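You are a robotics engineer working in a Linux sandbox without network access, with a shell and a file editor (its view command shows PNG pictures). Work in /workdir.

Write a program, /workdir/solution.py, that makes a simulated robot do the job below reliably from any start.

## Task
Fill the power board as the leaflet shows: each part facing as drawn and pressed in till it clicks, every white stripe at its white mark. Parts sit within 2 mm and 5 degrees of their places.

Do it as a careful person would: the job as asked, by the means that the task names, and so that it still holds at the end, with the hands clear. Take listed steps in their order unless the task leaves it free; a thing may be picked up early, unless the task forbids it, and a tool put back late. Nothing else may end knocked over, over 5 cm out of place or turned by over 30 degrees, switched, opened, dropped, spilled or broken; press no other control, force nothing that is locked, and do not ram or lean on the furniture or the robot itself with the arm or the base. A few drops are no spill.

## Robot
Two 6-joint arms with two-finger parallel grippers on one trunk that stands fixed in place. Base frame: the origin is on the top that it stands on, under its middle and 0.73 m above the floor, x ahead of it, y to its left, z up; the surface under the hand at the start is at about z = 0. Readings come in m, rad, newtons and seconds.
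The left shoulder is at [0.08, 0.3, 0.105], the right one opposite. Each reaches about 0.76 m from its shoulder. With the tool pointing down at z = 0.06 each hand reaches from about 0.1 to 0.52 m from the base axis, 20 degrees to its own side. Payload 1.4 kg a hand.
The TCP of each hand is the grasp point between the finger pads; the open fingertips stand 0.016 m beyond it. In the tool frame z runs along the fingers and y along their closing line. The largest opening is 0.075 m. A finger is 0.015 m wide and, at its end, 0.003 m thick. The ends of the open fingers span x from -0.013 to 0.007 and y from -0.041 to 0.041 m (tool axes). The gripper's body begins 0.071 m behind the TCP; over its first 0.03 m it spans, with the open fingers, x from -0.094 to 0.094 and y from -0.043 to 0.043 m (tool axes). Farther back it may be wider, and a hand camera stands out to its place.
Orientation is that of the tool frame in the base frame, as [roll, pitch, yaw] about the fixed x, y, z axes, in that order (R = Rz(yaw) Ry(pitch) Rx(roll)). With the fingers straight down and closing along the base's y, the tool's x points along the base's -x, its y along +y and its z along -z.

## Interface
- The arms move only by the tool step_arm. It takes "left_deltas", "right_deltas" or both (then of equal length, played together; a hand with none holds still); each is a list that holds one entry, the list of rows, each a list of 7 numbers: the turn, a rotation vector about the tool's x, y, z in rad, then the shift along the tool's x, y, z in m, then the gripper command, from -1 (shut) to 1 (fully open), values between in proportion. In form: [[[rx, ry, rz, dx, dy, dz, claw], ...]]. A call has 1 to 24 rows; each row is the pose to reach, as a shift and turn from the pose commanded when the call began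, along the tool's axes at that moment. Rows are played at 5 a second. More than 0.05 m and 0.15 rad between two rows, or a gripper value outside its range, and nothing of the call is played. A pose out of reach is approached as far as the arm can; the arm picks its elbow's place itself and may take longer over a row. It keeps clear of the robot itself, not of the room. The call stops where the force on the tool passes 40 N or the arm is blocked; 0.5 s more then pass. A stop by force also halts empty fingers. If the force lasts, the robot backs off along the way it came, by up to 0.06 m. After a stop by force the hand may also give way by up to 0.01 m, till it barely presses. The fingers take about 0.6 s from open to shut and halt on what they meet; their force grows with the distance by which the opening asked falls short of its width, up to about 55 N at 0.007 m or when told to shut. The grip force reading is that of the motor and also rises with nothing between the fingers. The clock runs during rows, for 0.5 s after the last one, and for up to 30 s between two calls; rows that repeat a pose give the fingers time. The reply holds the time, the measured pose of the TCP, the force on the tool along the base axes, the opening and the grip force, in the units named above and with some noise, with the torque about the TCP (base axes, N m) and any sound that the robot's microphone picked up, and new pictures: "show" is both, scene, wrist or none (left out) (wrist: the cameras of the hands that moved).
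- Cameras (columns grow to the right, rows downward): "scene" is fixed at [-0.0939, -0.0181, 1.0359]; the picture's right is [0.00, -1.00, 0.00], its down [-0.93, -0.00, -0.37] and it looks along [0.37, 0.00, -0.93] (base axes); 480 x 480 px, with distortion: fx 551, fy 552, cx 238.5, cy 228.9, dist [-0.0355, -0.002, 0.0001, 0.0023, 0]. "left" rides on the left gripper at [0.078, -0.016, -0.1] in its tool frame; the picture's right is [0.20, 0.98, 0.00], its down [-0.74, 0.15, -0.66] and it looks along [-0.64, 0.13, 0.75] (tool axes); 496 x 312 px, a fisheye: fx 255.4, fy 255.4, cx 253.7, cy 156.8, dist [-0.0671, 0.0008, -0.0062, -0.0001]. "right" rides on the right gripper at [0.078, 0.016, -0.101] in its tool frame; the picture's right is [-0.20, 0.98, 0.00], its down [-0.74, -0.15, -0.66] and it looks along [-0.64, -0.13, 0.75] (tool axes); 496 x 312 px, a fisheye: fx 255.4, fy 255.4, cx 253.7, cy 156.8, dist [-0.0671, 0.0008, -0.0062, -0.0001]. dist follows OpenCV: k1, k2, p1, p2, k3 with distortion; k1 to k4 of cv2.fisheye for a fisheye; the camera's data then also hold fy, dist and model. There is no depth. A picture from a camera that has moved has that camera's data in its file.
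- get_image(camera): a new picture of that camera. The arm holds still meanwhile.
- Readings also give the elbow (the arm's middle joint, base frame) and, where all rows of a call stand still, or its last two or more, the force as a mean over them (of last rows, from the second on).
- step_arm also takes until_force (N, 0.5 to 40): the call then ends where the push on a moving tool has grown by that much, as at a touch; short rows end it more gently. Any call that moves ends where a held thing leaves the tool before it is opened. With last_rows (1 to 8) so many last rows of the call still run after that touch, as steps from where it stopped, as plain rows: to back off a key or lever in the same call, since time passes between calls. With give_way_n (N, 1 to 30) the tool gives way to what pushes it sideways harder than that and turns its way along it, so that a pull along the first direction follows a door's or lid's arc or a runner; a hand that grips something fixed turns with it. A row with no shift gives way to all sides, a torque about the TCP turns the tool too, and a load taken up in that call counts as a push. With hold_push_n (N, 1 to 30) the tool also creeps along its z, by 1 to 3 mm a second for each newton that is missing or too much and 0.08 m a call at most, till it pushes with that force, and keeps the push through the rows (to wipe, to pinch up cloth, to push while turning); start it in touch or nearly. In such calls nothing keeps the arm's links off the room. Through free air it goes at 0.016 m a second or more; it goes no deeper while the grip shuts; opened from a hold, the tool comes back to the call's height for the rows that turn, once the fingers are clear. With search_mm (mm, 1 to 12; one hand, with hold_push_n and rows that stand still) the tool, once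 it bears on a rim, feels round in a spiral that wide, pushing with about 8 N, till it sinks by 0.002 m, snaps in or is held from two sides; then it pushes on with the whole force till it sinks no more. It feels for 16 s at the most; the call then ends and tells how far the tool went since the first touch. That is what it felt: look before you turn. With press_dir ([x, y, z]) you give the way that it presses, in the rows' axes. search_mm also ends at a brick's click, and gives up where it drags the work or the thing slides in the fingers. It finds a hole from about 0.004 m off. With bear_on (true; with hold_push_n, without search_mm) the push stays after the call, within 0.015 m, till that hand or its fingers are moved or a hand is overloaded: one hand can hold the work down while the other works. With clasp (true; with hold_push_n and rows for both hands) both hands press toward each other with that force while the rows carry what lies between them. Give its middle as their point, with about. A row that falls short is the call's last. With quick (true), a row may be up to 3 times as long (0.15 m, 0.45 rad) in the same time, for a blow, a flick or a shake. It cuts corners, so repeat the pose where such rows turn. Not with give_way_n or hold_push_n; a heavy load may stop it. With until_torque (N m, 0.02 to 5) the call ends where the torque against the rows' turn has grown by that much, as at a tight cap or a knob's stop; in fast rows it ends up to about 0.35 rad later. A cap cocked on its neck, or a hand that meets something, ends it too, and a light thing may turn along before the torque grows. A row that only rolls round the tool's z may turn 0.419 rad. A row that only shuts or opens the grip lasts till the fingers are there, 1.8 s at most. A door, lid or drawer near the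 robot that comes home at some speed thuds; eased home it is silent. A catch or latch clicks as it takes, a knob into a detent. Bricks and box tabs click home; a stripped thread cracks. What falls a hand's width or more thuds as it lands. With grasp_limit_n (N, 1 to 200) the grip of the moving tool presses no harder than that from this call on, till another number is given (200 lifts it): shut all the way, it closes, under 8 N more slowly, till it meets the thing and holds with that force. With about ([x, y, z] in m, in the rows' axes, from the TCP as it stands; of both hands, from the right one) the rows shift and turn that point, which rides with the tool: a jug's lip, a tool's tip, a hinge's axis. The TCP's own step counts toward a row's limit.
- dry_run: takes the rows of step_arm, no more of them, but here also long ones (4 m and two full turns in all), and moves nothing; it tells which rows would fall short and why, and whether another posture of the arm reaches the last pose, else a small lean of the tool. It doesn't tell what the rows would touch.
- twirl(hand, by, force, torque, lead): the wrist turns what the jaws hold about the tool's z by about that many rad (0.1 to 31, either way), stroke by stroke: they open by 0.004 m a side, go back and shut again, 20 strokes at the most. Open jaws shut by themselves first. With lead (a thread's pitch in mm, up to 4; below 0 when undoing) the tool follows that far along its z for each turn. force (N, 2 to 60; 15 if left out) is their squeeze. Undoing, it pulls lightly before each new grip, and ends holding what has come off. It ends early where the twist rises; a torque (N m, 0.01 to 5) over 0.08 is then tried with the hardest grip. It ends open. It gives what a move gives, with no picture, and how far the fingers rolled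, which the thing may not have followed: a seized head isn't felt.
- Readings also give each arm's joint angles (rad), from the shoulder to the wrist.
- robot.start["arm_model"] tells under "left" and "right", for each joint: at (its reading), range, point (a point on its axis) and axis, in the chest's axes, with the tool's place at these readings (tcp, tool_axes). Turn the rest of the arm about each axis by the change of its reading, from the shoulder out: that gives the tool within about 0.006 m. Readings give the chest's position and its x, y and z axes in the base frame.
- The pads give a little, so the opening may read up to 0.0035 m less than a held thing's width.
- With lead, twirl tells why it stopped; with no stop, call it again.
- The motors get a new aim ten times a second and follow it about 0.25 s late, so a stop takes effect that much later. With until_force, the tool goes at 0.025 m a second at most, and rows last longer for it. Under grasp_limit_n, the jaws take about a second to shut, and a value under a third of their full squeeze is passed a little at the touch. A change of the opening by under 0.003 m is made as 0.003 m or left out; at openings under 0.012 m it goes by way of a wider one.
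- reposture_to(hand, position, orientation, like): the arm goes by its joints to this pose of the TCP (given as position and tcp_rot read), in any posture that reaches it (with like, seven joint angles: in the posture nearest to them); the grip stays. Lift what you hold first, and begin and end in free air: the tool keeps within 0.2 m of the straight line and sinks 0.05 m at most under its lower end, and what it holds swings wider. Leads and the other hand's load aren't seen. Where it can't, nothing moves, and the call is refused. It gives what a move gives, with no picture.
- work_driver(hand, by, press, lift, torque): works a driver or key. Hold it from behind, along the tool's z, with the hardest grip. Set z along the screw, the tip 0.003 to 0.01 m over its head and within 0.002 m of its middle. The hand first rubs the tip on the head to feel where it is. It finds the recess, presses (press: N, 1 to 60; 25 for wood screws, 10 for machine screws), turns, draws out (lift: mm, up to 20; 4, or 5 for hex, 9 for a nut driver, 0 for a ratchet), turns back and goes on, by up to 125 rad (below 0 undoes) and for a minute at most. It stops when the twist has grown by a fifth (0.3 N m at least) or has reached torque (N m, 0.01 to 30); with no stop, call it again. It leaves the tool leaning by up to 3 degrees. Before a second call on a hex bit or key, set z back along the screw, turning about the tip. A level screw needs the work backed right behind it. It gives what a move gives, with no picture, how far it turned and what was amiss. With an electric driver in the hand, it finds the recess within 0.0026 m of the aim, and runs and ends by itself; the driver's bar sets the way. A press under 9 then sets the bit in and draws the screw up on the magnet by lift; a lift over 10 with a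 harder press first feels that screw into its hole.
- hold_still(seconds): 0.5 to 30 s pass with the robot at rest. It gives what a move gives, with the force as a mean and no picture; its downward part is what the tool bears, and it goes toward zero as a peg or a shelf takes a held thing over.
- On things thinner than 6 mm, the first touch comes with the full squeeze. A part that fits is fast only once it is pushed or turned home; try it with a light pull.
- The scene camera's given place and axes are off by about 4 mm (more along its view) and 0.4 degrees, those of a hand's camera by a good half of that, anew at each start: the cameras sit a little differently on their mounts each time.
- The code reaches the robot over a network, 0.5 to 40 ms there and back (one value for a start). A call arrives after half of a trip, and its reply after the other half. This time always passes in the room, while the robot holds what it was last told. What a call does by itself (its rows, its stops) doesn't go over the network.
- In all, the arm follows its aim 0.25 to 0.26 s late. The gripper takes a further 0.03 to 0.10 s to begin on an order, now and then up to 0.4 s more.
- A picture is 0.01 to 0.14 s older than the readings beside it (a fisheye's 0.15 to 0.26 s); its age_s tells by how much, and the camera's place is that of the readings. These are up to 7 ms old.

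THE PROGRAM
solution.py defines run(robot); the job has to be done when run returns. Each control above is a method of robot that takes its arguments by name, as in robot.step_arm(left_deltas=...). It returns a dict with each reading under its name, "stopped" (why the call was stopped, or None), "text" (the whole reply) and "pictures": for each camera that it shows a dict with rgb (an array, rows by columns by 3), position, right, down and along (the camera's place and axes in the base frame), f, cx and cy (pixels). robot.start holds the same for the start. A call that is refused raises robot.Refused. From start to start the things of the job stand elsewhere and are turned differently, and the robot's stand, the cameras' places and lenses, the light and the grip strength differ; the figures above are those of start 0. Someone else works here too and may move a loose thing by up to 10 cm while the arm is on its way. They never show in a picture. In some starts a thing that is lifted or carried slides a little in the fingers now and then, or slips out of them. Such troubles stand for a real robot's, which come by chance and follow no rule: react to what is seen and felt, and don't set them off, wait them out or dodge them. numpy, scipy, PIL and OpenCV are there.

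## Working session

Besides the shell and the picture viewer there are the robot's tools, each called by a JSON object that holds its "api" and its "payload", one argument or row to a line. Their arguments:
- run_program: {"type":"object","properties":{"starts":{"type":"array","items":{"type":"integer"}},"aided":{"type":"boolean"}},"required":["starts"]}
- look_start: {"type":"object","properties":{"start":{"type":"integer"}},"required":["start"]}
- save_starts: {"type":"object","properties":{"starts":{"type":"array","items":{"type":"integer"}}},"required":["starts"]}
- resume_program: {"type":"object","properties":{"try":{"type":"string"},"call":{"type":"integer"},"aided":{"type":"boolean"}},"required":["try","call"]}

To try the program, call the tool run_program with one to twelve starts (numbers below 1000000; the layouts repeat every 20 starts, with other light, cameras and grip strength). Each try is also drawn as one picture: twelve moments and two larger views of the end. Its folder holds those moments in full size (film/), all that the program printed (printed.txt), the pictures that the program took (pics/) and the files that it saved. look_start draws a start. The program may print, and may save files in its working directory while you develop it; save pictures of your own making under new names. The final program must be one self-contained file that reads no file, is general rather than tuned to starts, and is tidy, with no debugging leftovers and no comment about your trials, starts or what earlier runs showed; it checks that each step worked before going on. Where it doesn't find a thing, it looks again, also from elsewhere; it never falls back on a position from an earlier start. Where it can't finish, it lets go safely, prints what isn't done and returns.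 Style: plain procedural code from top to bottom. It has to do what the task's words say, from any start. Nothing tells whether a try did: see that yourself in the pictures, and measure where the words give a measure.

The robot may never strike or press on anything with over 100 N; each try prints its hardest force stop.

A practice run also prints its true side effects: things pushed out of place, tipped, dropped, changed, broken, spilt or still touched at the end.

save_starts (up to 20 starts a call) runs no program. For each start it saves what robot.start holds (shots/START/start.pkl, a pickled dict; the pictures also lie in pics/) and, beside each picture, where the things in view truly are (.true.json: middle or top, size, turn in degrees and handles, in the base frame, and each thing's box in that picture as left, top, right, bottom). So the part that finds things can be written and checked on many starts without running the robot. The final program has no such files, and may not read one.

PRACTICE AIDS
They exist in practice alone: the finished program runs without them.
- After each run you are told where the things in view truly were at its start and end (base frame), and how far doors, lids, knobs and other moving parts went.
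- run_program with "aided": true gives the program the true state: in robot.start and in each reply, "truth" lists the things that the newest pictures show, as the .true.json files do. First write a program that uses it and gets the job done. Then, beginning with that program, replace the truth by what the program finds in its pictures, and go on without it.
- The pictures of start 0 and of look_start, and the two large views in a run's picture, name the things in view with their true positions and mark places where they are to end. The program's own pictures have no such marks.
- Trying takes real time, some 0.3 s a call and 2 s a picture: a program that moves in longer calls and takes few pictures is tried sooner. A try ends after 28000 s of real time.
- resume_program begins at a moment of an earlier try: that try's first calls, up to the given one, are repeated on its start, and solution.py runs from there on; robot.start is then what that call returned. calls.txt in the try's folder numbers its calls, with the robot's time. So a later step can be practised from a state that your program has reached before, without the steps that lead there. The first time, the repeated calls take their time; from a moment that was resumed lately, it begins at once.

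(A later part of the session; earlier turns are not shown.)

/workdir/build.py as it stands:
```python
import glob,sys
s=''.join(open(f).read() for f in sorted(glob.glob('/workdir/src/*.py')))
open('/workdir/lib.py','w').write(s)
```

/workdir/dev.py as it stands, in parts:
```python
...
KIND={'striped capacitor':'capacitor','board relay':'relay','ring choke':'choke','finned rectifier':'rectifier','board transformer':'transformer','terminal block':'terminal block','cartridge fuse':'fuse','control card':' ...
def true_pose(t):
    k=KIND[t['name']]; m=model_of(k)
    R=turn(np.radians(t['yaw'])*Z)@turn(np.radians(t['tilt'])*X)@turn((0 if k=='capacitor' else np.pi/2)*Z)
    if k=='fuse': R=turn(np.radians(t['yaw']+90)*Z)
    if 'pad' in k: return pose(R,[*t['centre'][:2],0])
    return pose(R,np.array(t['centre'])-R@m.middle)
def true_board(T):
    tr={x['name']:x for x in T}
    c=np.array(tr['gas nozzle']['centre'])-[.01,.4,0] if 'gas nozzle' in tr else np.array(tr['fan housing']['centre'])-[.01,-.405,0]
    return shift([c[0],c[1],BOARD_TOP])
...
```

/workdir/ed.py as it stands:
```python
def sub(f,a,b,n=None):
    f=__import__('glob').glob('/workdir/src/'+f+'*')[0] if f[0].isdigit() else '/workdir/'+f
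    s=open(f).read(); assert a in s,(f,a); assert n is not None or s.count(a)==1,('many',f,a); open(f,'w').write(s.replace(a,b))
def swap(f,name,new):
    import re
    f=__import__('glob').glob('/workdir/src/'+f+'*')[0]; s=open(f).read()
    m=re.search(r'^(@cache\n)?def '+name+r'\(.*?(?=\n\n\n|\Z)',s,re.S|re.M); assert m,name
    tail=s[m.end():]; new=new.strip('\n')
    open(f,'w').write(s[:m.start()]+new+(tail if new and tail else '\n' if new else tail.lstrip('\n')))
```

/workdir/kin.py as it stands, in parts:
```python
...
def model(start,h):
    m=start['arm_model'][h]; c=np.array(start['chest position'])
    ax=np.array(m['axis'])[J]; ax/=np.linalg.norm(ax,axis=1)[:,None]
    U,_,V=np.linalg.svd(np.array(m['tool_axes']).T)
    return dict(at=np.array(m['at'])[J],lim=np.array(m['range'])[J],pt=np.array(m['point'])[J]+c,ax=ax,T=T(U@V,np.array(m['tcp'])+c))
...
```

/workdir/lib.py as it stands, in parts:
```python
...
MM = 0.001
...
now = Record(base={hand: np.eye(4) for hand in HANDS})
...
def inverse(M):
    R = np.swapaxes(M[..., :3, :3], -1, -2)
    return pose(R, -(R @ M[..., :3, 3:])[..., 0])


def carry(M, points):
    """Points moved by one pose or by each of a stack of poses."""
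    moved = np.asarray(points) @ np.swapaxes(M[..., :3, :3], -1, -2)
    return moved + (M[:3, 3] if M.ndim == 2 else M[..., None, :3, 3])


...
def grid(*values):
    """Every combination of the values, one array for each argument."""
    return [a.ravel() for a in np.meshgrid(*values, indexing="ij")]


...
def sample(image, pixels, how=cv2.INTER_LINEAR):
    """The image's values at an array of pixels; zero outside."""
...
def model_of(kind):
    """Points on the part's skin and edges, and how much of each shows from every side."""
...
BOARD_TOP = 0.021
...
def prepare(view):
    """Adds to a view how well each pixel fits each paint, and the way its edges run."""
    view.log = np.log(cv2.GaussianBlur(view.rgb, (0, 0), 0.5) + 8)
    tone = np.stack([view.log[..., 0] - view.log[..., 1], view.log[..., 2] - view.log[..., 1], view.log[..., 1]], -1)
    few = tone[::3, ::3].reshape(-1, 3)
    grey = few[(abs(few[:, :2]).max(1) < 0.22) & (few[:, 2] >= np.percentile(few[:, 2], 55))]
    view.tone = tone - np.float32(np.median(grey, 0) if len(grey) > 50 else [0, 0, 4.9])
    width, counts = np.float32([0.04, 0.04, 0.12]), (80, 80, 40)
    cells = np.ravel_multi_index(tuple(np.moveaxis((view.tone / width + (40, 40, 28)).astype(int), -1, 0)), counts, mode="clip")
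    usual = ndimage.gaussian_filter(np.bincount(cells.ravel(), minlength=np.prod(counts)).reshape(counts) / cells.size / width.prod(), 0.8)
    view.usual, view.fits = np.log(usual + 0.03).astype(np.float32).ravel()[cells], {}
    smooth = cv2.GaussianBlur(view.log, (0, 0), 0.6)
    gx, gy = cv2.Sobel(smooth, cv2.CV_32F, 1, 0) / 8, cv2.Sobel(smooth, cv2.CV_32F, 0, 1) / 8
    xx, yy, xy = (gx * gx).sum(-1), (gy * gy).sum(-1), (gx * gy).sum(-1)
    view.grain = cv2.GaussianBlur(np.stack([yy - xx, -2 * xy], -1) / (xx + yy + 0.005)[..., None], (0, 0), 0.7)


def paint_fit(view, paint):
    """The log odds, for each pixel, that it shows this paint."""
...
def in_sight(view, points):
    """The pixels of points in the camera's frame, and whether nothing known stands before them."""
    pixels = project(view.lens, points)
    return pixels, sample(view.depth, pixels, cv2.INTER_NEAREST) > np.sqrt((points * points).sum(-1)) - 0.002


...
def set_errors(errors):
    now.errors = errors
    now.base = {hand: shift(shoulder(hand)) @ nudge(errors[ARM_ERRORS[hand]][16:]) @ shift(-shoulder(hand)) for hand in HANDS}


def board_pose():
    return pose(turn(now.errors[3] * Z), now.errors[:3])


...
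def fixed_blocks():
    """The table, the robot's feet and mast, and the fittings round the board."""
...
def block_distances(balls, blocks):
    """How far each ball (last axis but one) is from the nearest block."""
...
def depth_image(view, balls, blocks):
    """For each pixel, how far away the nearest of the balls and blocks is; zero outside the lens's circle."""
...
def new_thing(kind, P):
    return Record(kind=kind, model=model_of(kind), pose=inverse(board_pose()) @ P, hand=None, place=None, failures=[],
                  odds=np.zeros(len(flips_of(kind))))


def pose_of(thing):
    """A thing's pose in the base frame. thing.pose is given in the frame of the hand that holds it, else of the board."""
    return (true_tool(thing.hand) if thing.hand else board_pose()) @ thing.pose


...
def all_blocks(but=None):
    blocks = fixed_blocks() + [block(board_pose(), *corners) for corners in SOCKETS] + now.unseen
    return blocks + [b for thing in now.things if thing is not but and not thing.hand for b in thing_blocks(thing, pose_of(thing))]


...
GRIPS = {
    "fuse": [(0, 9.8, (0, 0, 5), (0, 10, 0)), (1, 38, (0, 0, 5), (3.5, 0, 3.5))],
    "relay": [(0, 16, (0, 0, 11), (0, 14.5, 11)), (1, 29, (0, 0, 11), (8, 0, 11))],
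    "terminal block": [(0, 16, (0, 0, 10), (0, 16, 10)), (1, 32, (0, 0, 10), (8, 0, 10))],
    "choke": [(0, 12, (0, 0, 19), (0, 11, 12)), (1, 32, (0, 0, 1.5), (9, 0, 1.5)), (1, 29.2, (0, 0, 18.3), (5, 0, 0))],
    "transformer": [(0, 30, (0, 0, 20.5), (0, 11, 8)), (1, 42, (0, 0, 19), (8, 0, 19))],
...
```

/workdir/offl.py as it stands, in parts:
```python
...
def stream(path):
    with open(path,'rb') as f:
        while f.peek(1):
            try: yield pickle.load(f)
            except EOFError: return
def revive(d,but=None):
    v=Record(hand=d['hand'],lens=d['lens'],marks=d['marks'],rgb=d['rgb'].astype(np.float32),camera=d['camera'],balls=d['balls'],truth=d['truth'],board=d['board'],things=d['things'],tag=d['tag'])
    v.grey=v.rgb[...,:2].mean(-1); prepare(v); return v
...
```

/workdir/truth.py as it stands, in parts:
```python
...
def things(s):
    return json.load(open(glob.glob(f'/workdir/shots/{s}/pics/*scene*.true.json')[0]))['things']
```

{"api": "run_program", "payload": {
  "starts": [21,22,23,28,29,31,32,33,35,36,38,39],
  "aided": true
}}

```text
start 21: the program ran to its end; ended at 110 s after 68 calls; force stops 0; side effects: none; picture: runs/018_start21/film.png
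truly, at the start (base frame, m): striped capacitor middle [0.246, 0.125, 0.018], turned -151.0 degrees; striped capacitor middle [0.405, 0.138, 0.018], turned -82.0 degrees; striped capacitor middle [0.5, -0.094, 0.018], turned -42.0 degrees; board relay middle [0.242, -0.255, 0.008], turned 117.0 degrees; board relay middle [0.113, -0.045, 0.008], turned -50.0 degrees; ring choke middle [0.173, -0.254, 0.008], turned -97.0 degrees; finned rectifier middle [0.499, -0.508, 0.013], turned -16.0 degrees; board transformer middle [0.323, -0.488, 0.019], turned -5.0 degrees; terminal block middle [0.195, -0.341, 0.008], turned 57.0 degrees; cartridge fuse middle [0.476, -0.147, 0.005], turned 34.0 degrees; cartridge fuse middle [0.224, -0.148, 0.005], turned 156.0 degrees; control card middle [0.463, -0.294, 0.006], turned 154.0 degrees; gas nozzle middle [0.36, 0.2, 0.039], turned -90.0 degrees; grey parts pad middle [0.35, -0.405, 0.011], turned -90.0 degrees; copper contact tip middle [0.26, 0.255, 0.021], turned -90.0 degrees; contact tip rack middle [0.26, 0.255, 0.006], turned -90.0 degrees
truly, at the end (base frame, m): striped capacitor middle [0.246, 0.125, 0.018], turned -151.0 degrees; striped capacitor middle [0.405, 0.138, 0.018], turned -82.0 degrees; striped capacitor middle [0.5, -0.094, 0.018], turned -42.0 degrees; board relay middle [0.242, -0.255, 0.008], turned 117.0 degrees; board relay middle [0.113, -0.045, 0.008], turned -50.0 degrees; ring choke middle [0.173, -0.254, 0.008], turned -97.0 degrees; finned rectifier middle [0.499, -0.508, 0.013], turned -16.0 degrees; board transformer middle [0.323, -0.488, 0.019], turned -5.0 degrees; terminal block middle [0.195, -0.341, 0.008], turned 57.0 degrees; cartridge fuse middle [0.476, -0.147, 0.005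], turned 34.0 degrees; cartridge fuse middle [0.224, -0.148, 0.005], turned 156.0 degrees; control card middle [0.463, -0.294, 0.006], turned 154.0 degrees; gas diffuser middle [0.26, 0.4, 0.011], turned -90.0 degrees; fan housing middle [0.36, -0.605, 0.021], turned -90.0 degrees; grey parts pad middle [0.35, -0.405, 0.011], turned -90.0 degrees; contact tip rack middle [0.26, 0.255, 0.006], turned -90.0 degrees
[-0.5, -0.1, -0.0] 109.9

start 22: the program ran to its end; ended at 105 s after 64 calls; force stops 0; side effects: none; picture: runs/018_start22/film.png
truly, at the start (base frame, m): striped capacitor middle [0.058, 0.123, 0.018], turned 173.0 degrees; striped capacitor middle [0.319, 0.362, 0.018], turned -11.0 degrees; striped capacitor middle [0.233, 0.357, 0.017], turned 2.0 degrees; board relay middle [0.431, 0.145, 0.008], turned -176.0 degrees; board relay middle [0.147, 0.145, 0.008], turned -21.0 degrees; ring choke middle [0.113, 0.065, 0.008], turned -111.0 degrees; finned rectifier middle [0.079, -0.076, 0.013], turned 133.0 degrees; board transformer middle [0.238, -0.256, 0.016], turned 175.0 degrees; terminal block middle [0.461, -0.238, 0.008], turned -3.0 degrees; cartridge fuse middle [0.218, -0.187, 0.017], turned -102.0 degrees; cartridge fuse middle [0.222, 0.181, 0.005], turned -12.0 degrees; control card middle [0.196, 0.048, 0.011], turned -138.0 degrees; fan housing middle [0.31, -0.355, 0.021], turned -90.0 degrees; pink parts pad middle [0.3, 0.255, 0.006], turned -90.0 degrees; gas nozzle middle [0.31, 0.45, 0.039], turned -90.0 degrees; grey parts pad middle [0.312, -0.139, 0.011], turned -94.0 degrees
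truly, at the end (base frame, m): striped capacitor middle [0.058, 0.123, 0.018], turned 173.0 degrees; striped capacitor middle [0.319, 0.362, 0.018], turned -11.0 degrees; striped capacitor middle [0.233, 0.357, 0.017], turned 2.0 degrees; board relay middle [0.147, 0.145, 0.008], turned -21.0 degrees; ring choke middle [0.113, 0.065, 0.008], turned -111.0 degrees; finned rectifier middle [0.079, -0.076, 0.013], turned 133.0 degrees; board transformer middle [0.238, -0.256, 0.016], turned 175.0 degrees; terminal block middle [0.461, -0.238, 0.008], turned -3.0 degrees; cartridge fuse middle [0.218, -0.187, 0.017], turned -102.0 degrees; cartridge fuse middle [0.222, 0.181, 0.005], turned -12.0 degrees; control card middle [0.196, 0.048, 0.011], turned -138.0 degrees; fan housing middle [0.31, -0.355, 0.021], turned -90.0 degrees; fan rotor middle [0.345, -0.515, 0.012], turned -90.0 degrees; push rivet middle [0.19, -0.412, 0.014], turned -90.0 degrees; push rivet middle [0.19, -0.457, 0.014], turned -90.0 degrees; push rivet middle [0.19, -0.367, 0.014], turned -90.0 degrees
[-0.6, -0.9, 0.0] 105.3

start 23: the program ran to its end; ended at 119 s after 72 calls; force stops 0; side effects: none; picture: runs/018_start23/film.png
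truly, at the start (base frame, m): striped capacitor middle [0.474, 0.431, 0.018], turned -116.0 degrees; striped capacitor middle [0.475, 0.177, 0.018], turned -20.0 degrees; striped capacitor middle [0.198, 0.132, 0.018], turned 17.0 degrees; board relay middle [0.492, 0.24, 0.008], turned -151.0 degrees; board relay middle [0.391, 0.406, 0.008], turned -13.0 degrees; ring choke middle [0.454, 0.106, 0.008], turned -69.0 degrees; finned rectifier middle [0.254, -0.202, 0.013], turned 176.0 degrees; board transformer middle [0.087, -0.094, 0.022], turned -114.0 degrees; terminal block middle [0.223, 0.049, 0.008], turned -114.0 degrees; cartridge fuse middle [0.276, -0.035, 0.005], turned 11.0 degrees; cartridge fuse middle [0.218, 0.229, 0.005], turned -70.0 degrees; control card middle [0.394, -0.132, 0.018], turned 123.0 degrees; fan housing middle [0.36, -0.305, 0.021], turned -90.0 degrees; pink parts pad middle [0.35, 0.305, 0.006], turned -90.0 degrees; push rivet middle [0.24, -0.272, 0.014], turned -90.0 degrees; push rivet middle [0.24, -0.317, 0.014], turned -90.0 degrees
truly, at the end (base frame, m): striped capacitor middle [0.474, 0.431, 0.018], turned -116.0 degrees; striped capacitor middle [0.475, 0.177, 0.018], turned -20.0 degrees; striped capacitor middle [0.198, 0.132, 0.018], turned 17.0 degrees; board relay middle [0.492, 0.24, 0.008], turned -151.0 degrees; board relay middle [0.391, 0.406, 0.008], turned -13.0 degrees; ring choke middle [0.454, 0.106, 0.008], turned -69.0 degrees; finned rectifier middle [0.254, -0.202, 0.013], turned 176.0 degrees; board transformer middle [0.087, -0.094, 0.022], turned -114.0 degrees; terminal block middle [0.223, 0.049, 0.008], turned -114.0 degrees; cartridge fuse middle [0.276, -0.035, 0.005], turned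 11.0 degrees; cartridge fuse middle [0.218, 0.229, 0.005], turned -70.0 degrees; control card middle [0.394, -0.132, 0.018], turned 123.0 degrees; push rivet middle [0.24, -0.407, 0.014], turned -90.0 degrees; push rivet middle [0.24, -0.362, 0.014], turned -90.0 degrees; shaft cap middle [0.27, -0.49, 0.006], turned -90.0 degrees; rivet rack middle [0.24, -0.34, 0.008], turned -90.0 degrees
[1.4, -2.0, -0.0] 119.4

start 28: the program ran to its end; ended at 112 s after 70 calls; force stops 0; side effects: none; picture: runs/018_start28/film.png
truly, at the start (base frame, m): striped capacitor middle [0.169, 0.128, 0.018], turned 75.0 degrees; striped capacitor middle [0.349, 0.337, 0.018], turned 96.0 degrees; striped capacitor middle [0.278, 0.324, 0.018], turned -166.0 degrees; board relay middle [0.5, 0.195, 0.008], turned 116.0 degrees; board relay middle [0.194, -0.021, 0.008], turned -109.0 degrees; ring choke middle [0.478, 0.259, 0.008], turned 47.0 degrees; finned rectifier middle [0.18, -0.12, 0.013], turned 81.0 degrees; board transformer middle [0.465, 0.018, 0.022], turned -111.0 degrees; terminal block middle [0.134, -0.23, 0.008], turned -174.0 degrees; cartridge fuse middle [0.246, -0.053, 0.005], turned 11.0 degrees; cartridge fuse middle [0.506, -0.301, 0.005], turned 178.0 degrees; control card middle [0.237, 0.1, 0.006], turned 167.0 degrees; gas nozzle middle [0.36, 0.4, 0.039], turned -90.0 degrees; pink parts pad middle [0.35, 0.205, 0.006], turned -90.0 degrees; grey parts pad middle [0.35, -0.205, 0.011], turned -90.0 degrees; fan housing middle [0.36, -0.405, 0.021], turned -90.0 degrees
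truly, at the end (base frame, m): striped capacitor middle [0.169, 0.128, 0.018], turned 75.0 degrees; striped capacitor middle [0.349, 0.337, 0.018], turned 96.0 degrees; striped capacitor middle [0.278, 0.324, 0.018], turned -166.0 degrees; board relay middle [0.5, 0.195, 0.008], turned 116.0 degrees; board relay middle [0.194, -0.021, 0.008], turned -109.0 degrees; ring choke middle [0.478, 0.259, 0.008], turned 47.0 degrees; finned rectifier middle [0.18, -0.12, 0.013], turned 81.0 degrees; board transformer middle [0.465, 0.018, 0.022], turned -111.0 degrees; terminal block middle [0.134, -0.23, 0.008], turned -174.0 degrees; cartridge fuse middle [0.246, -0.053, 0.005], turned 11.0 degrees; cartridge fuse middle [0.506, -0.301, 0.005], turned 178.0 degrees; control card middle [0.237, 0.1, 0.006], turned 167.0 degrees; gas nozzle middle [0.36, 0.4, 0.039], turned -90.0 degrees; copper contact tip middle [0.26, 0.455, 0.021], turned -90.0 degrees; contact tip rack middle [0.26, 0.455, 0.006], turned -90.0 degrees; gas diffuser middle [0.26, 0.6, 0.011], turned -90.0 degrees
[0.2, -0.5, 0.0] 111.9

start 29: the program ran to its end; ended at 101 s after 67 calls; force stops 0; side effects: none; picture: runs/018_start29/film.png
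truly, at the start (base frame, m): striped capacitor middle [0.532, 0.284, 0.018], turned 168.0 degrees; striped capacitor middle [0.247, 0.049, 0.018], turned -72.0 degrees; striped capacitor middle [0.504, 0.003, 0.018], turned 141.0 degrees; board relay middle [0.337, 0.322, 0.008], turned -23.0 degrees; board relay middle [0.209, 0.289, 0.008], turned -97.0 degrees; ring choke middle [0.253, -0.053, 0.008], turned -4.0 degrees; finned rectifier middle [0.468, -0.099, 0.013], turned -36.0 degrees; board transformer middle [0.486, -0.174, 0.016], turned -99.0 degrees; terminal block middle [0.093, -0.095, 0.008], turned 96.0 degrees; cartridge fuse middle [0.49, -0.252, 0.005], turned -106.0 degrees; cartridge fuse middle [0.167, 0.166, 0.005], turned 77.0 degrees; control card middle [0.175, -0.171, 0.006], turned -140.0 degrees; gas nozzle middle [0.36, 0.4, 0.039], turned -90.0 degrees; pink parts pad middle [0.35, 0.205, 0.006], turned -90.0 degrees; grey parts pad middle [0.35, -0.205, 0.011], turned -90.0 degrees; fan housing middle [0.36, -0.405, 0.021], turned -90.0 degrees
truly, at the end (base frame, m): striped capacitor middle [0.532, 0.284, 0.018], turned 168.0 degrees; striped capacitor middle [0.247, 0.049, 0.018], turned -72.0 degrees; striped capacitor middle [0.504, 0.003, 0.018], turned 141.0 degrees; board relay middle [0.337, 0.322, 0.008], turned -23.0 degrees; board relay middle [0.209, 0.289, 0.008], turned -97.0 degrees; ring choke middle [0.253, -0.053, 0.008], turned -4.0 degrees; finned rectifier middle [0.468, -0.099, 0.013], turned -36.0 degrees; board transformer middle [0.486, -0.174, 0.016], turned -99.0 degrees; terminal block middle [0.093, -0.095, 0.008], turned 96.0 degrees; cartridge fuse middle [0.49, -0.252, 0.005], turned -106.0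 degrees; cartridge fuse middle [0.167, 0.166, 0.005], turned 77.0 degrees; control card middle [0.175, -0.171, 0.006], turned -140.0 degrees; push rivet middle [0.24, -0.417, 0.014], turned -90.0 degrees; fan housing middle [0.36, -0.405, 0.021], turned -90.0 degrees; push rivet middle [0.24, -0.462, 0.014], turned -90.0 degrees; push rivet middle [0.24, -0.372, 0.014], turned -90.0 degrees
[-0.1, 4.9, 0.0] 100.6

start 31: the program ran to its end; ended at 112 s after 72 calls; force stops 0; side effects: none; picture: runs/018_start31/film.png
truly, at the start (base frame, m): striped capacitor middle [0.449, 0.23, 0.022], turned -43.0 degrees; striped capacitor middle [0.443, 0.42, 0.018], turned -163.0 degrees; striped capacitor middle [0.195, 0.338, 0.018], turned 116.0 degrees; board relay middle [0.188, 0.147, 0.008], turned 161.0 degrees; board relay middle [0.235, 0.239, 0.012], turned -77.0 degrees; ring choke middle [0.244, 0.026, 0.008], turned 42.0 degrees; finned rectifier middle [0.188, -0.174, 0.013], turned -168.0 degrees; board transformer middle [0.16, 0.009, 0.022], turned -91.0 degrees; terminal block middle [0.204, -0.052, 0.008], turned -163.0 degrees; cartridge fuse middle [0.289, -0.207, 0.005], turned -75.0 degrees; cartridge fuse middle [0.513, -0.203, 0.005], turned -108.0 degrees; control card middle [0.446, 0.134, 0.011], turned 19.0 degrees; fan housing middle [0.36, -0.305, 0.021], turned -90.0 degrees; pink parts pad middle [0.35, 0.305, 0.006], turned -90.0 degrees; push rivet middle [0.24, -0.272, 0.014], turned -90.0 degrees; push rivet middle [0.24, -0.317, 0.014], turned -90.0 degrees
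truly, at the end (base frame, m): striped capacitor middle [0.449, 0.23, 0.022], turned -43.0 degrees; striped capacitor middle [0.443, 0.42, 0.018], turned -163.0 degrees; striped capacitor middle [0.195, 0.338, 0.018], turned 116.0 degrees; board relay middle [0.188, 0.147, 0.008], turned 161.0 degrees; board relay middle [0.235, 0.239, 0.012], turned -77.0 degrees; ring choke middle [0.244, 0.026, 0.008], turned 42.0 degrees; finned rectifier middle [0.188, -0.174, 0.013], turned -168.0 degrees; board transformer middle [0.16, 0.009, 0.022], turned -91.0 degrees; terminal block middle [0.204, -0.052, 0.008], turned -163.0 degrees; cartridge fuse middle [0.289, -0.207, 0.005], turned -75.0 degrees; cartridge fuse middle [0.513, -0.203, 0.005], turned -108.0 degrees; control card middle [0.446, 0.134, 0.011], turned 19.0 degrees; gas nozzle middle [0.36, 0.5, 0.039], turned -90.0 degrees; grey parts pad middle [0.35, -0.105, 0.011], turned -90.0 degrees; pink parts pad middle [0.35, 0.305, 0.006], turned -90.0 degrees; fan housing middle [0.36, -0.305, 0.021], turned -90.0 degrees
[-0.7, 1.4, 0.0] 111.5

start 32: the program ran to its end; ended at 104 s after 65 calls; force stops 0; side effects: none; picture: runs/018_start32/film.png
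truly, at the start (base frame, m): striped capacitor middle [0.543, 0.165, 0.018], turned -84.0 degrees; striped capacitor middle [0.24, -0.044, 0.018], turned 13.0 degrees; striped capacitor middle [0.231, -0.146, 0.018], turned 179.0 degrees; board relay middle [0.102, 0.059, 0.008], turned -6.0 degrees; board relay middle [0.479, -0.13, 0.008], turned -52.0 degrees; ring choke middle [0.215, -0.218, 0.008], turned 30.0 degrees; finned rectifier middle [0.474, -0.199, 0.013], turned -118.0 degrees; board transformer middle [0.188, -0.405, 0.022], turned -41.0 degrees; terminal block middle [0.15, -0.311, 0.008], turned 76.0 degrees; cartridge fuse middle [0.475, -0.028, 0.005], turned 39.0 degrees; cartridge fuse middle [0.265, 0.083, 0.005], turned -8.0 degrees; control card middle [0.576, -0.367, 0.006], turned 26.0 degrees; gas nozzle middle [0.36, 0.3, 0.039], turned -90.0 degrees; grey parts pad middle [0.35, -0.305, 0.011], turned -90.0 degrees; copper contact tip middle [0.26, 0.355, 0.021], turned -90.0 degrees; contact tip rack middle [0.26, 0.355, 0.006], turned -90.0 degrees
truly, at the end (base frame, m): striped capacitor middle [0.543, 0.165, 0.018], turned -84.0 degrees; striped capacitor middle [0.24, -0.044, 0.018], turned 13.0 degrees; striped capacitor middle [0.231, -0.146, 0.018], turned 179.0 degrees; board relay middle [0.102, 0.059, 0.008], turned -6.0 degrees; board relay middle [0.479, -0.13, 0.008], turned -52.0 degrees; ring choke middle [0.215, -0.218, 0.008], turned 30.0 degrees; finned rectifier middle [0.474, -0.199, 0.013], turned -118.0 degrees; board transformer middle [0.188, -0.405, 0.022], turned -41.0 degrees; terminal block middle [0.15, -0.311, 0.008], turned 76.0 degrees; cartridge fuse middle [0.475, -0.028, 0.005], turned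 39.0 degrees; cartridge fuse middle [0.265, 0.083, 0.005], turned -8.0 degrees; control card middle [0.576, -0.367, 0.006], turned 26.0 degrees; copper contact tip middle [0.26, 0.355, 0.021], turned -90.0 degrees; gas diffuser middle [0.26, 0.5, 0.011], turned -90.0 degrees; contact tip rack middle [0.26, 0.355, 0.006], turned -90.0 degrees; gas nozzle middle [0.36, 0.3, 0.039], turned -90.0 degrees
[-2.4, -0.5, 0.0] 104.2

start 33: the program ran to its end; ended at 109 s after 67 calls; force stops 0; side effects: none; picture: runs/018_start33/film.png
truly, at the start (base frame, m): striped capacitor middle [0.452, 0.328, 0.018], turned 166.0 degrees; striped capacitor middle [0.162, 0.268, 0.018], turned 171.0 degrees; striped capacitor middle [0.131, 0.056, 0.018], turned 119.0 degrees; board relay middle [0.198, -0.025, 0.008], turned -171.0 degrees; board relay middle [0.477, -0.082, 0.008], turned -165.0 degrees; ring choke middle [0.185, 0.148, 0.008], turned 117.0 degrees; finned rectifier middle [0.236, -0.096, 0.013], turned 143.0 degrees; board transformer middle [0.225, -0.195, 0.022], turned 67.0 degrees; terminal block middle [0.545, -0.306, 0.008], turned -157.0 degrees; cartridge fuse middle [0.487, -0.24, 0.017], turned 125.0 degrees; cartridge fuse middle [0.217, -0.295, 0.005], turned -58.0 degrees; control card middle [0.343, -0.299, 0.006], turned -96.0 degrees; gas nozzle middle [0.36, 0.4, 0.039], turned -90.0 degrees; pink parts pad middle [0.35, 0.205, 0.006], turned -90.0 degrees; grey parts pad middle [0.399, -0.195, 0.011], turned -88.0 degrees; fan housing middle [0.36, -0.405, 0.021], turned -90.0 degrees
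truly, at the end (base frame, m): striped capacitor middle [0.452, 0.328, 0.018], turned 166.0 degrees; striped capacitor middle [0.162, 0.268, 0.018], turned 171.0 degrees; striped capacitor middle [0.131, 0.056, 0.018], turned 119.0 degrees; board relay middle [0.198, -0.025, 0.008], turned -171.0 degrees; board relay middle [0.477, -0.082, 0.008], turned -165.0 degrees; ring choke middle [0.185, 0.148, 0.008], turned 117.0 degrees; finned rectifier middle [0.236, -0.096, 0.013], turned 143.0 degrees; board transformer middle [0.225, -0.195, 0.022], turned 67.0 degrees; terminal block middle [0.545, -0.306, 0.008], turned -157.0 degrees; cartridge fuse middle [0.487, -0.24, 0.017], turned 125.0 degrees; cartridge fuse middle [0.217, -0.295, 0.005], turned -58.0 degrees; control card middle [0.343, -0.299, 0.006], turned -96.0 degrees; fan housing middle [0.36, -0.405, 0.021], turned -90.0 degrees; push rivet middle [0.24, -0.417, 0.014], turned -90.0 degrees; push rivet middle [0.24, -0.462, 0.014], turned -90.0 degrees; push rivet middle [0.24, -0.372, 0.014], turned -90.0 degrees
[-1.0, -3.2, 0.0] 108.6

start 35: the program ran to its end; ended at 115 s after 72 calls; force stops 0; side effects: none; picture: runs/018_start35/film.png
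truly, at the start (base frame, m): striped capacitor middle [0.475, 0.127, 0.018], turned 82.0 degrees; striped capacitor middle [0.256, 0.231, 0.023], turned -140.0 degrees; striped capacitor middle [0.154, 0.318, 0.018], turned -83.0 degrees; board relay middle [0.15, 0.23, 0.008], turned 10.0 degrees; board relay middle [0.478, 0.224, 0.008], turned -148.0 degrees; ring choke middle [0.332, 0.423, 0.008], turned 45.0 degrees; finned rectifier middle [0.4, -0.199, 0.013], turned 15.0 degrees; board transformer middle [0.222, 0.082, 0.016], turned -99.0 degrees; terminal block middle [0.226, 0.009, 0.008], turned 163.0 degrees; cartridge fuse middle [0.116, -0.065, 0.005], turned -166.0 degrees; cartridge fuse middle [0.377, -0.15, 0.017], turned -149.0 degrees; control card middle [0.477, 0.007, 0.006], turned -118.0 degrees; fan housing middle [0.36, -0.305, 0.021], turned -90.0 degrees; pink parts pad middle [0.35, 0.305, 0.006], turned -90.0 degrees; push rivet middle [0.24, -0.272, 0.014], turned -90.0 degrees; push rivet middle [0.24, -0.317, 0.014], turned -90.0 degrees
truly, at the end (base frame, m): striped capacitor middle [0.475, 0.127, 0.018], turned 82.0 degrees; striped capacitor middle [0.256, 0.231, 0.023], turned -140.0 degrees; striped capacitor middle [0.154, 0.318, 0.018], turned -83.0 degrees; board relay middle [0.15, 0.23, 0.008], turned 10.0 degrees; board relay middle [0.478, 0.224, 0.008], turned -148.0 degrees; ring choke middle [0.332, 0.423, 0.008], turned 45.0 degrees; finned rectifier middle [0.4, -0.199, 0.013], turned 15.0 degrees; board transformer middle [0.222, 0.082, 0.016], turned -99.0 degrees; terminal block middle [0.226, 0.009, 0.008], turned 163.0 degrees; cartridge fuse middle [0.116, -0.065, 0.005], turned -166.0 degrees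; cartridge fuse middle [0.377, -0.15, 0.017], turned -149.0 degrees; control card middle [0.477, 0.007, 0.006], turned -118.0 degrees; push rivet middle [0.24, -0.407, 0.014], turned -90.0 degrees; push rivet middle [0.24, -0.362, 0.014], turned -90.0 degrees; shaft cap middle [0.27, -0.49, 0.006], turned -90.0 degrees; fan rotor middle [0.395, -0.465, 0.012], turned -90.0 degrees
[-2.1, 2.9, 0.0] 115.1

start 36: the program ran to its end; ended at 115 s after 70 calls; force stops 0; side effects: none; picture: runs/018_start36/film.png
truly, at the start (base frame, m): striped capacitor middle [0.237, -0.12, 0.018], turned -132.0 degrees; striped capacitor middle [0.135, 0.007, 0.018], turned -21.0 degrees; striped capacitor middle [0.223, -0.258, 0.018], turned 162.0 degrees; board relay middle [0.478, -0.109, 0.008], turned 160.0 degrees; board relay middle [0.473, 0.134, 0.008], turned -17.0 degrees; ring choke middle [0.455, -0.301, 0.008], turned 108.0 degrees; finned rectifier middle [0.267, -0.493, 0.013], turned 78.0 degrees; board transformer middle [0.153, -0.273, 0.022], turned 28.0 degrees; terminal block middle [0.463, -0.196, 0.008], turned -100.0 degrees; cartridge fuse middle [0.132, -0.434, 0.005], turned 103.0 degrees; cartridge fuse middle [0.138, -0.349, 0.005], turned 144.0 degrees; control card middle [0.514, -0.438, 0.006], turned 94.0 degrees; push rivet middle [0.24, -0.617, 0.014], turned -90.0 degrees; push rivet middle [0.24, -0.662, 0.014], turned -90.0 degrees; rivet rack middle [0.24, -0.64, 0.008], turned -90.0 degrees; gas nozzle middle [0.36, 0.2, 0.039], turned -90.0 degrees
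truly, at the end (base frame, m): striped capacitor middle [0.237, -0.12, 0.018], turned -132.0 degrees; striped capacitor middle [0.135, 0.007, 0.018], turned -21.0 degrees; striped capacitor middle [0.223, -0.258, 0.018], turned 162.0 degrees; board relay middle [0.478, -0.109, 0.008], turned 160.0 degrees; board relay middle [0.473, 0.134, 0.008], turned -17.0 degrees; ring choke middle [0.455, -0.301, 0.008], turned 108.0 degrees; finned rectifier middle [0.267, -0.493, 0.013], turned 78.0 degrees; board transformer middle [0.153, -0.273, 0.022], turned 28.0 degrees; terminal block middle [0.463, -0.196, 0.008], turned -100.0 degrees; cartridge fuse middle [0.132, -0.434, 0.005], turned 103.0 degrees; cartridge fuse middle [0.138, -0.349, 0.005], turned 144.0 degrees; control card middle [0.514, -0.438, 0.006], turned 94.0 degrees; grey parts pad middle [0.35, -0.405, 0.011], turned -90.0 degrees; gas diffuser middle [0.26, 0.4, 0.011], turned -90.0 degrees; copper contact tip middle [0.26, 0.255, 0.021], turned -90.0 degrees; fan housing middle [0.36, -0.605, 0.021], turned -90.0 degrees
[-0.3, 0.7, 0.0] 114.7

start 38: the program ran to its end; ended at 115 s after 70 calls; force stops 0; side effects: none; picture: runs/018_start38/film.png
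truly, at the start (base frame, m): striped capacitor middle [0.292, 0.563, 0.018], turned 41.0 degrees; striped capacitor middle [0.161, 0.376, 0.018], turned 3.0 degrees; striped capacitor middle [0.512, 0.182, 0.017], turned -175.0 degrees; board relay middle [0.157, 0.465, 0.008], turned -136.0 degrees; board relay middle [0.226, 0.158, 0.008], turned -74.0 degrees; ring choke middle [0.174, 0.322, 0.008], turned 78.0 degrees; finned rectifier middle [0.15, 0.171, 0.013], turned 20.0 degrees; board transformer middle [0.149, 0.082, 0.022], turned 41.0 degrees; terminal block middle [0.494, 0.007, 0.008], turned 60.0 degrees; cartridge fuse middle [0.472, 0.273, 0.005], turned 48.0 degrees; cartridge fuse middle [0.177, -0.047, 0.005], turned 76.0 degrees; control card middle [0.506, -0.107, 0.006], turned 160.0 degrees; fan rotor middle [0.395, -0.365, 0.012], turned -90.0 degrees; fan housing middle [0.36, -0.205, 0.021], turned -90.0 degrees; pink parts pad middle [0.35, 0.405, 0.006], turned -90.0 degrees; push rivet middle [0.24, -0.307, 0.014], turned -90.0 degrees
truly, at the end (base frame, m): striped capacitor middle [0.292, 0.563, 0.018], turned 41.0 degrees; striped capacitor middle [0.161, 0.376, 0.018], turned 3.0 degrees; striped capacitor middle [0.512, 0.182, 0.017], turned -175.0 degrees; board relay middle [0.157, 0.465, 0.008], turned -136.0 degrees; board relay middle [0.226, 0.158, 0.008], turned -74.0 degrees; ring choke middle [0.174, 0.322, 0.008], turned 78.0 degrees; finned rectifier middle [0.15, 0.171, 0.013], turned 20.0 degrees; board transformer middle [0.149, 0.082, 0.022], turned 41.0 degrees; terminal block middle [0.494, 0.007, 0.008], turned 60.0 degrees; cartridge fuse middle [0.472, 0.273, 0.005], turned 48.0 degrees; cartridge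 fuse middle [0.177, -0.047, 0.005], turned 76.0 degrees; control card middle [0.506, -0.107, 0.006], turned 160.0 degrees; shaft cap middle [0.27, -0.39, 0.006], turned -90.0 degrees; pink parts pad middle [0.35, 0.405, 0.006], turned -90.0 degrees; finger guard middle [0.35, -0.515, 0.014], turned -90.0 degrees; fan rotor middle [0.395, -0.365, 0.012], turned -90.0 degrees
[0.9, 0.2, -0.0] 115.2

start 39: the program ran to its end; ended at 110 s after 70 calls; force stops 0; side effects: none; picture: runs/018_start39/film.png
truly, at the start (base frame, m): striped capacitor middle [0.464, 0.052, 0.018], turned 54.0 degrees; striped capacitor middle [0.492, 0.379, 0.018], turned -34.0 degrees; striped capacitor middle [0.185, 0.277, 0.018], turned -24.0 degrees; board relay middle [0.199, 0.156, 0.008], turned -127.0 degrees; board relay middle [0.476, 0.198, 0.008], turned 11.0 degrees; ring choke middle [0.411, 0.383, 0.013], turned 12.0 degrees; finned rectifier middle [0.137, -0.109, 0.013], turned 3.0 degrees; board transformer middle [0.171, -0.012, 0.022], turned 10.0 degrees; terminal block middle [0.501, -0.069, 0.008], turned -72.0 degrees; cartridge fuse middle [0.254, -0.021, 0.005], turned 133.0 degrees; cartridge fuse middle [0.151, 0.165, 0.005], turned 103.0 degrees; control card middle [0.313, -0.128, 0.018], turned -91.0 degrees; fan housing middle [0.36, -0.305, 0.021], turned -90.0 degrees; pink parts pad middle [0.35, 0.305, 0.006], turned -90.0 degrees; push rivet middle [0.24, -0.272, 0.014], turned -90.0 degrees; push rivet middle [0.24, -0.317, 0.014], turned -90.0 degrees
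truly, at the end (base frame, m): striped capacitor middle [0.464, 0.052, 0.018], turned 54.0 degrees; striped capacitor middle [0.492, 0.379, 0.018], turned -34.0 degrees; striped capacitor middle [0.185, 0.277, 0.018], turned -24.0 degrees; board relay middle [0.199, 0.156, 0.008], turned -127.0 degrees; board relay middle [0.476, 0.198, 0.008], turned 11.0 degrees; ring choke middle [0.411, 0.383, 0.013], turned 12.0 degrees; finned rectifier middle [0.137, -0.109, 0.013], turned 3.0 degrees; board transformer middle [0.171, -0.012, 0.022], turned 10.0 degrees; terminal block middle [0.501, -0.069, 0.008], turned -72.0 degrees; cartridge fuse middle [0.254, -0.021, 0.005], turned 133.0 degrees; cartridge fuse middle [0.151, 0.165, 0.005], turned 103.0 degrees; control card middle [0.313, -0.128, 0.018], turned -91.0 degrees; gas nozzle middle [0.36, 0.5, 0.039], turned -90.0 degrees; copper contact tip middle [0.26, 0.555, 0.021], turned -90.0 degrees; pink parts pad middle [0.35, 0.305, 0.006], turned -90.0 degrees; contact tip rack middle [0.26, 0.555, 0.006], turned -90.0 degrees
[1.6, -4.6, 0.0] 110.2
```

```bash
cd /workdir && cat >> offl.py <<'E'
def survey(run):
    """views of a logged survey, and the true things"""
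    V=[]
    for vd in stream(f"runs/{run.replace('_','_start')}/views.pkl"):
        if not any(w in vd['tag'] for w in('find_board','learn_arm','run','sweep')): break
        V.append(vd)
    set_errors(V[-1]['errors']); now.things=[]; now.chance=np.random.default_rng(0); now.unseen=[]; now.lost=[]
    T={}
    for vd in V:
        for t in vd['truth']: T[t['name'],tuple(np.round(t['centre'],2))]=t
    B=true_board(list(T.values())); truth=[]
    for t in T.values():
        if t['name'] in KIND and all(np.linalg.norm(np.subtract(t['centre'],o['centre']))>.01 for o in truth): truth.append(t)
    truth=[Record(kind=KIND[t['name']],t=t,P=board_pose()@inverse(B)@true_pose(t),c=carry(board_pose()@inverse(B),np.array(t['centre']))) for t in truth]
    views=[]
    for vd in V[1:]:
        v=revive(vd); v.camera=board_pose()@inverse(vd['board'])@vd['camera']; v.raw=vd; views.append(v)
    return views,truth
RUNS='017_0 017_4 017_5 017_6 017_7 017_10 018_21 018_22 018_23 018_28 018_29 018_31 018_32 018_33 018_35 018_36 018_38 018_39'.split()
E
cat > src/47_finding.py <<'E'


# ---------------------------------------------------------------- finding the things

# The paint that gives each thing away, and how high over the ground it lies (mm); the most striking things first.
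CUES = {"pink pad": ("pink", 12), "grey pad": ("slate", 12), "relay": ("blue", 11), "terminal block": ("orange", 11), "control card": ("red", 10),
        "transformer": ("yellow", 24), "choke": ("winding", 11), "capacitor": ("navy", 22), "rectifier": ("metal", 18), "fuse": ("cream", 7)}


def on_ground(spots):
    """The spots, set on the bench or on the pad or board that is there."""
    tops = [(board_pose(), (0.079, 0.121), BOARD_TOP)] + [(pose_of(t), t.model.high[:2], 0.012) for t in now.things if t.kind not in GRIPS]
    return np.c_[spots[:, :2], np.max([top * (abs(carry(inverse(P), spots)[:, :2]) < half).all(1) for P, half, top in tops], 0)]


def hints(views, kind):
    """The spots at which the pictures agree most on a patch of this thing's paint, the likeliest first."""
    step, (paint, height), size = 0.004, CUES[kind], model_of(kind).size
    xs, ys = np.arange(0.02, 0.66, step), now.errors[1] + np.arange(-0.48, 0.48, step)
    spots = on_ground(np.stack(grid(xs, ys, [0]), -1)) * [1, 1, kind in GRIPS]
    sums = np.zeros((2, len(spots)))
    for view in views:
        points = carry(inverse(view.camera), spots + height * MM * Z)
        pixels, seen = in_sight(view, points)
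        weight = seen * np.minimum(0.25 / np.linalg.norm(points, axis=1), 1) ** 2
        sums += [weight * sample(paint_fit(view, paint) + (kind == "rectifier") * view.busy, pixels), weight]
    near, far = ((total - 0.1) / (weight + 0.1) for total, weight in (
        ndimage.gaussian_filter(sums.reshape(2, len(xs), -1), (0, radius / step, radius / step)) for radius in (0.13 * size, 0.45 * size)))
    worth = (near - 0.7 * far).ravel() - 9 * (block_distances(np.c_[spots + height * MM * Z, np.zeros(len(spots))], all_blocks()) < -0.001)
    tops = np.flatnonzero(worth == ndimage.maximum_filter(worth.reshape(len(xs), -1), int(0.5 * size / step) + 1).ravel())
    tops = tops[np.argsort(-worth[tops])]
    return spots[tops], worth[tops]
E
cat > /tmp/e.py <<'E'
from ed import *
sub('15','''    view.grain =''','''    view.busy = 4 * cv2.GaussianBlur((xx + yy) / (xx + yy + 0.005), (0, 0), 2)
    view.grain =''')
E
PYTHONPATH=. python /tmp/e.py; python build.py; cat > /tmp/a.py <<'E'
from offl import *
import time
for run in RUNS[int(sys.argv[1])::2] if (sys:=__import__('sys')) else 0:
    views,truth=survey(run); out=[]; t0=time.time()
    for v in views: v.depth=depth_image(v,v.balls,fixed_blocks()[1:])
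    for kind in CUES:
        spots,worth=hints(views,kind); T=[t for t in truth if t.kind==kind]; r=[]; used=[]
        for t in T:
            d=np.linalg.norm(spots[:,:2]-t.c[:2],axis=1); k=np.flatnonzero(d<(.025 if kind in GRIPS else .05))
            r.append(f"{k[0]}:{worth[k[0]]:.1f}/{d[k[0]]*1000:.0f}" if len(k) else 'X'); used+=list(k)
            th=new_thing(kind,t.P); now.things.append(th)
        out.append(kind[:3]+' '+','.join(r)+f"<{np.delete(worth,used).max():.1f}")
    print(run,*out,f'{time.time()-t0:.0f}s',flush=True)
E
for i in 0 1; do OMP_NUM_THREADS=1 OPENBLAS_NUM_THREADS=1 PYTHONPATH=.:$PYTHONPATH python /tmp/a.py $i > /tmp/o$i & done; wait; cat /tmp/o0 /tmp/o1
```

```text
017_0 pin 0:1.4/49<0.2 gre 0:1.8/32<0.7 rel 0:2.7/8,1:2.4/2<0.2 ter 0:2.3/2<0.6 con 0:1.8/17<0.2 tra 1:0.5/14<0.6 cho 0:2.7/1<1.4 cap 0:2.5/11,2:2.1/9,1:2.2/7<0.3 rec 1:2.0/3<2.0 fus 1:1.7/1,0:1.9/2<1.7 3s
017_5 pin 0:1.6/29<0.2 gre 0:1.9/39<0.3 rel 0:2.5/4,1:2.5/5<0.5 ter 0:2.5/4<0.4 con 0:2.2/12<0.2 tra 0:2.1/9<0.5 cho 0:2.0/11<1.0 cap 0:2.5/9,1:2.4/4,2:2.2/3<0.6 rec 0:2.0/11<1.8 fus 2:1.5/1,0:1.6/2<1.5 3s
017_7 pin X<1.4 gre 0:2.0/44<0.8 rel 1:2.5/8,0:2.6/6<0.2 ter 0:2.6/9<0.9 con 0:1.6/16<1.6 tra 0:1.1/14<0.8 cho 0:2.2/4<1.4 cap 1:1.7/5,0:2.3/3,2:1.5/7<0.7 rec 0:2.2/6<1.8 fus 0:2.0/1,1:2.0/3<1.9 3s
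018_21 pin 0:1.3/46<0.1 gre 0:1.8/35<0.3 rel 0:2.4/7,1:2.4/8<1.6 ter 0:2.8/6<0.6 con 0:2.3/12<0.2 tra 0:1.5/12<1.0 cho 0:2.6/5<1.3 cap 1:2.6/5,2:2.4/7,0:2.8/4<0.3 rec 1:1.6/2<1.6 fus 2:1.7/3,0:1.7/0<1.7 4s
018_23 pin 0:1.5/32<0.3 gre 0:1.9/39<0.8 rel 0:2.8/6,1:2.5/3<0.6 ter 0:2.5/4<0.5 con 0:2.2/12<0.2 tra 0:1.0/13<0.4 cho 0:2.7/4<1.3 cap 1:2.2/7,2:2.1/9,0:2.3/9<1.3 rec 2:2.0/7<2.3 fus 0:1.8/3,1:1.6/3<1.6 4s
018_29 pin 0:1.3/40<0.2 gre 0:1.8/41<0.4 rel 0:2.7/2,1:2.6/5<0.9 ter 0:2.6/3<0.7 con 0:2.5/9<0.2 tra 0:3.0/3<0.2 cho 0:2.5/4<1.6 cap 0:2.6/2,1:2.3/10,2:2.2/9<0.9 rec 3:1.7/17<1.9 fus 1:1.7/1,0:2.0/2<1.6 4s
018_32 pin 0:1.5/46<0.3 gre 0:1.7/28<0.5 rel 1:2.2/4,0:2.4/10<0.2 ter 0:2.7/5<0.8 con 0:2.2/10<0.2 tra 4:0.2/15<0.5 cho 0:2.7/7<1.6 cap 1:2.3/7,0:2.4/11,2:1.3/7<0.5 rec 1:1.8/7<1.8 fus 2:1.6/1,0:1.9/2<1.9 4s
018_35 pin 0:1.3/42<0.3 gre 0:1.7/39<0.5 rel 0:2.7/5,1:2.7/3<0.2 ter 0:2.7/4<0.7 con 0:2.3/9<0.2 tra 0:2.3/5<0.5 cho 0:2.5/8<1.3 cap 1:2.4/12,2:2.2/6,0:2.6/10<0.9 rec 5:1.7/11<2.0 fus 4:1.6/3,0:1.9/2<1.6 4s
018_38 pin 0:1.3/35<0.2 gre 0:1.7/48<0.5 rel 0:2.6/3,1:2.2/7<0.8 ter 0:2.5/2<0.5 con 0:2.5/4<0.3 tra 0:2.1/12<0.7 cho 0:2.4/5<1.1 cap 2:2.3/11,1:2.5/11,0:2.7/2<0.7 rec 0:2.2/8<1.9 fus 1:1.9/4,13:1.5/2<1.9 4s
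017_4 pin 0:1.5/38<-0.1 gre 0:1.7/36<0.5 rel 1:2.1/6,0:2.7/4<1.8 ter 0:2.4/7<0.7 con 0:2.5/8<0.2 tra 0:1.7/14<0.4 cho 0:2.4/2<1.3 cap 2:1.5/12,1:2.2/20,0:2.5/8<0.5 rec 0:2.0/6<1.7 fus 2:1.6/2,0:1.8/4<1.7 3s
017_6 pin 0:1.4/47<0.2 gre 0:2.0/37<0.7 rel 0:2.7/2,1:2.3/6<1.0 ter 0:2.8/6<0.4 con 0:1.8/8<0.2 tra 0:2.6/7<0.5 cho 0:2.6/2<1.1 cap 1:2.2/4,0:2.7/6,2:1.7/13<1.2 rec 0:2.3/13<2.1 fus 0:2.0/1,1:1.6/2<1.5 3s
017_10 pin 0:1.6/39<0.2 gre 0:1.9/45<0.6 rel 1:2.6/6,0:2.6/4<1.3 ter 0:2.2/7<0.6 con 0:2.1/13<0.2 tra 28:-0.5/14<0.7 cho 0:2.7/4<1.3 cap 1:2.1/10,2:2.1/9,0:2.1/5<0.5 rec 1:1.7/4<1.9 fus 2:1.8/2,0:1.9/3<1.9 3s
018_22 pin 0:1.2/45<0.3 gre X<1.7 rel 0:2.7/6,1:2.5/3<0.2 ter 0:2.4/9<0.4 con 0:1.2/12<0.2 tra 0:2.1/6<0.5 cho 0:2.7/4<0.8 cap 2:1.7/12,0:2.1/7,1:1.9/8<0.7 rec 0:2.1/3<1.9 fus 2:1.7/2,3:1.7/2<2.0 4s
018_28 pin 0:1.2/49<0.3 gre 0:1.9/32<0.3 rel 0:2.7/2,1:2.2/2<1.2 ter 0:2.8/3<0.5 con 0:2.0/15<0.2 tra 0:2.4/10<0.4 cho 0:2.6/7<1.3 cap 0:2.3/8,2:1.3/8,1:2.1/11<0.7 rec 0:2.6/5<2.1 fus 0:1.8/2,4:1.5/4<1.8 4s
018_31 pin 0:1.3/42<0.3 gre 0:1.9/49<0.4 rel 1:2.6/5,0:2.7/4<1.2 ter 0:2.6/6<0.7 con 0:2.6/6<0.2 tra 2:0.4/15<0.5 cho 0:2.3/2<1.5 cap 1:2.4/4,0:2.5/7,2:1.7/12<0.9 rec 0:2.3/3<2.1 fus 7:1.7/1,1:1.8/1<1.8 4s
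018_33 pin 0:1.3/39<0.3 gre 0:1.9/32<0.5 rel 1:2.4/3,0:2.7/4<1.3 ter 0:2.7/2<0.4 con 0:1.8/14<0.2 tra 0:1.6/10<0.4 cho 0:2.5/4<1.4 cap 0:2.4/4,2:2.2/8,1:2.3/10<0.6 rec 0:2.6/4<2.2 fus 2:1.6/4,0:1.8/1<1.7 4s
018_36 pin 0:1.3/46<0.1 gre 0:1.7/41<0.3 rel 1:2.6/8,0:2.6/2<0.9 ter 0:2.8/3<0.6 con 0:2.0/12<0.2 tra 0:1.2/12<0.5 cho 0:2.7/5<1.7 cap 0:2.3/9,2:2.0/14,1:2.0/15<0.3 rec 0:2.2/5<1.9 fus 5:1.6/2,2:1.8/2<1.9 4s
018_39 pin 0:1.5/45<0.3 gre 0:1.7/43<0.5 rel 1:2.3/1,0:2.8/3<1.3 ter 0:2.4/3<0.7 con 0:2.0/17<0.2 tra 0:0.9/13<0.4 cho 0:2.4/6<1.2 cap 1:2.2/10,0:2.3/5,2:2.1/10<1.0 rec 0:2.6/4<2.0 fus 0:1.8/1,1:1.6/2<1.6 4s
```

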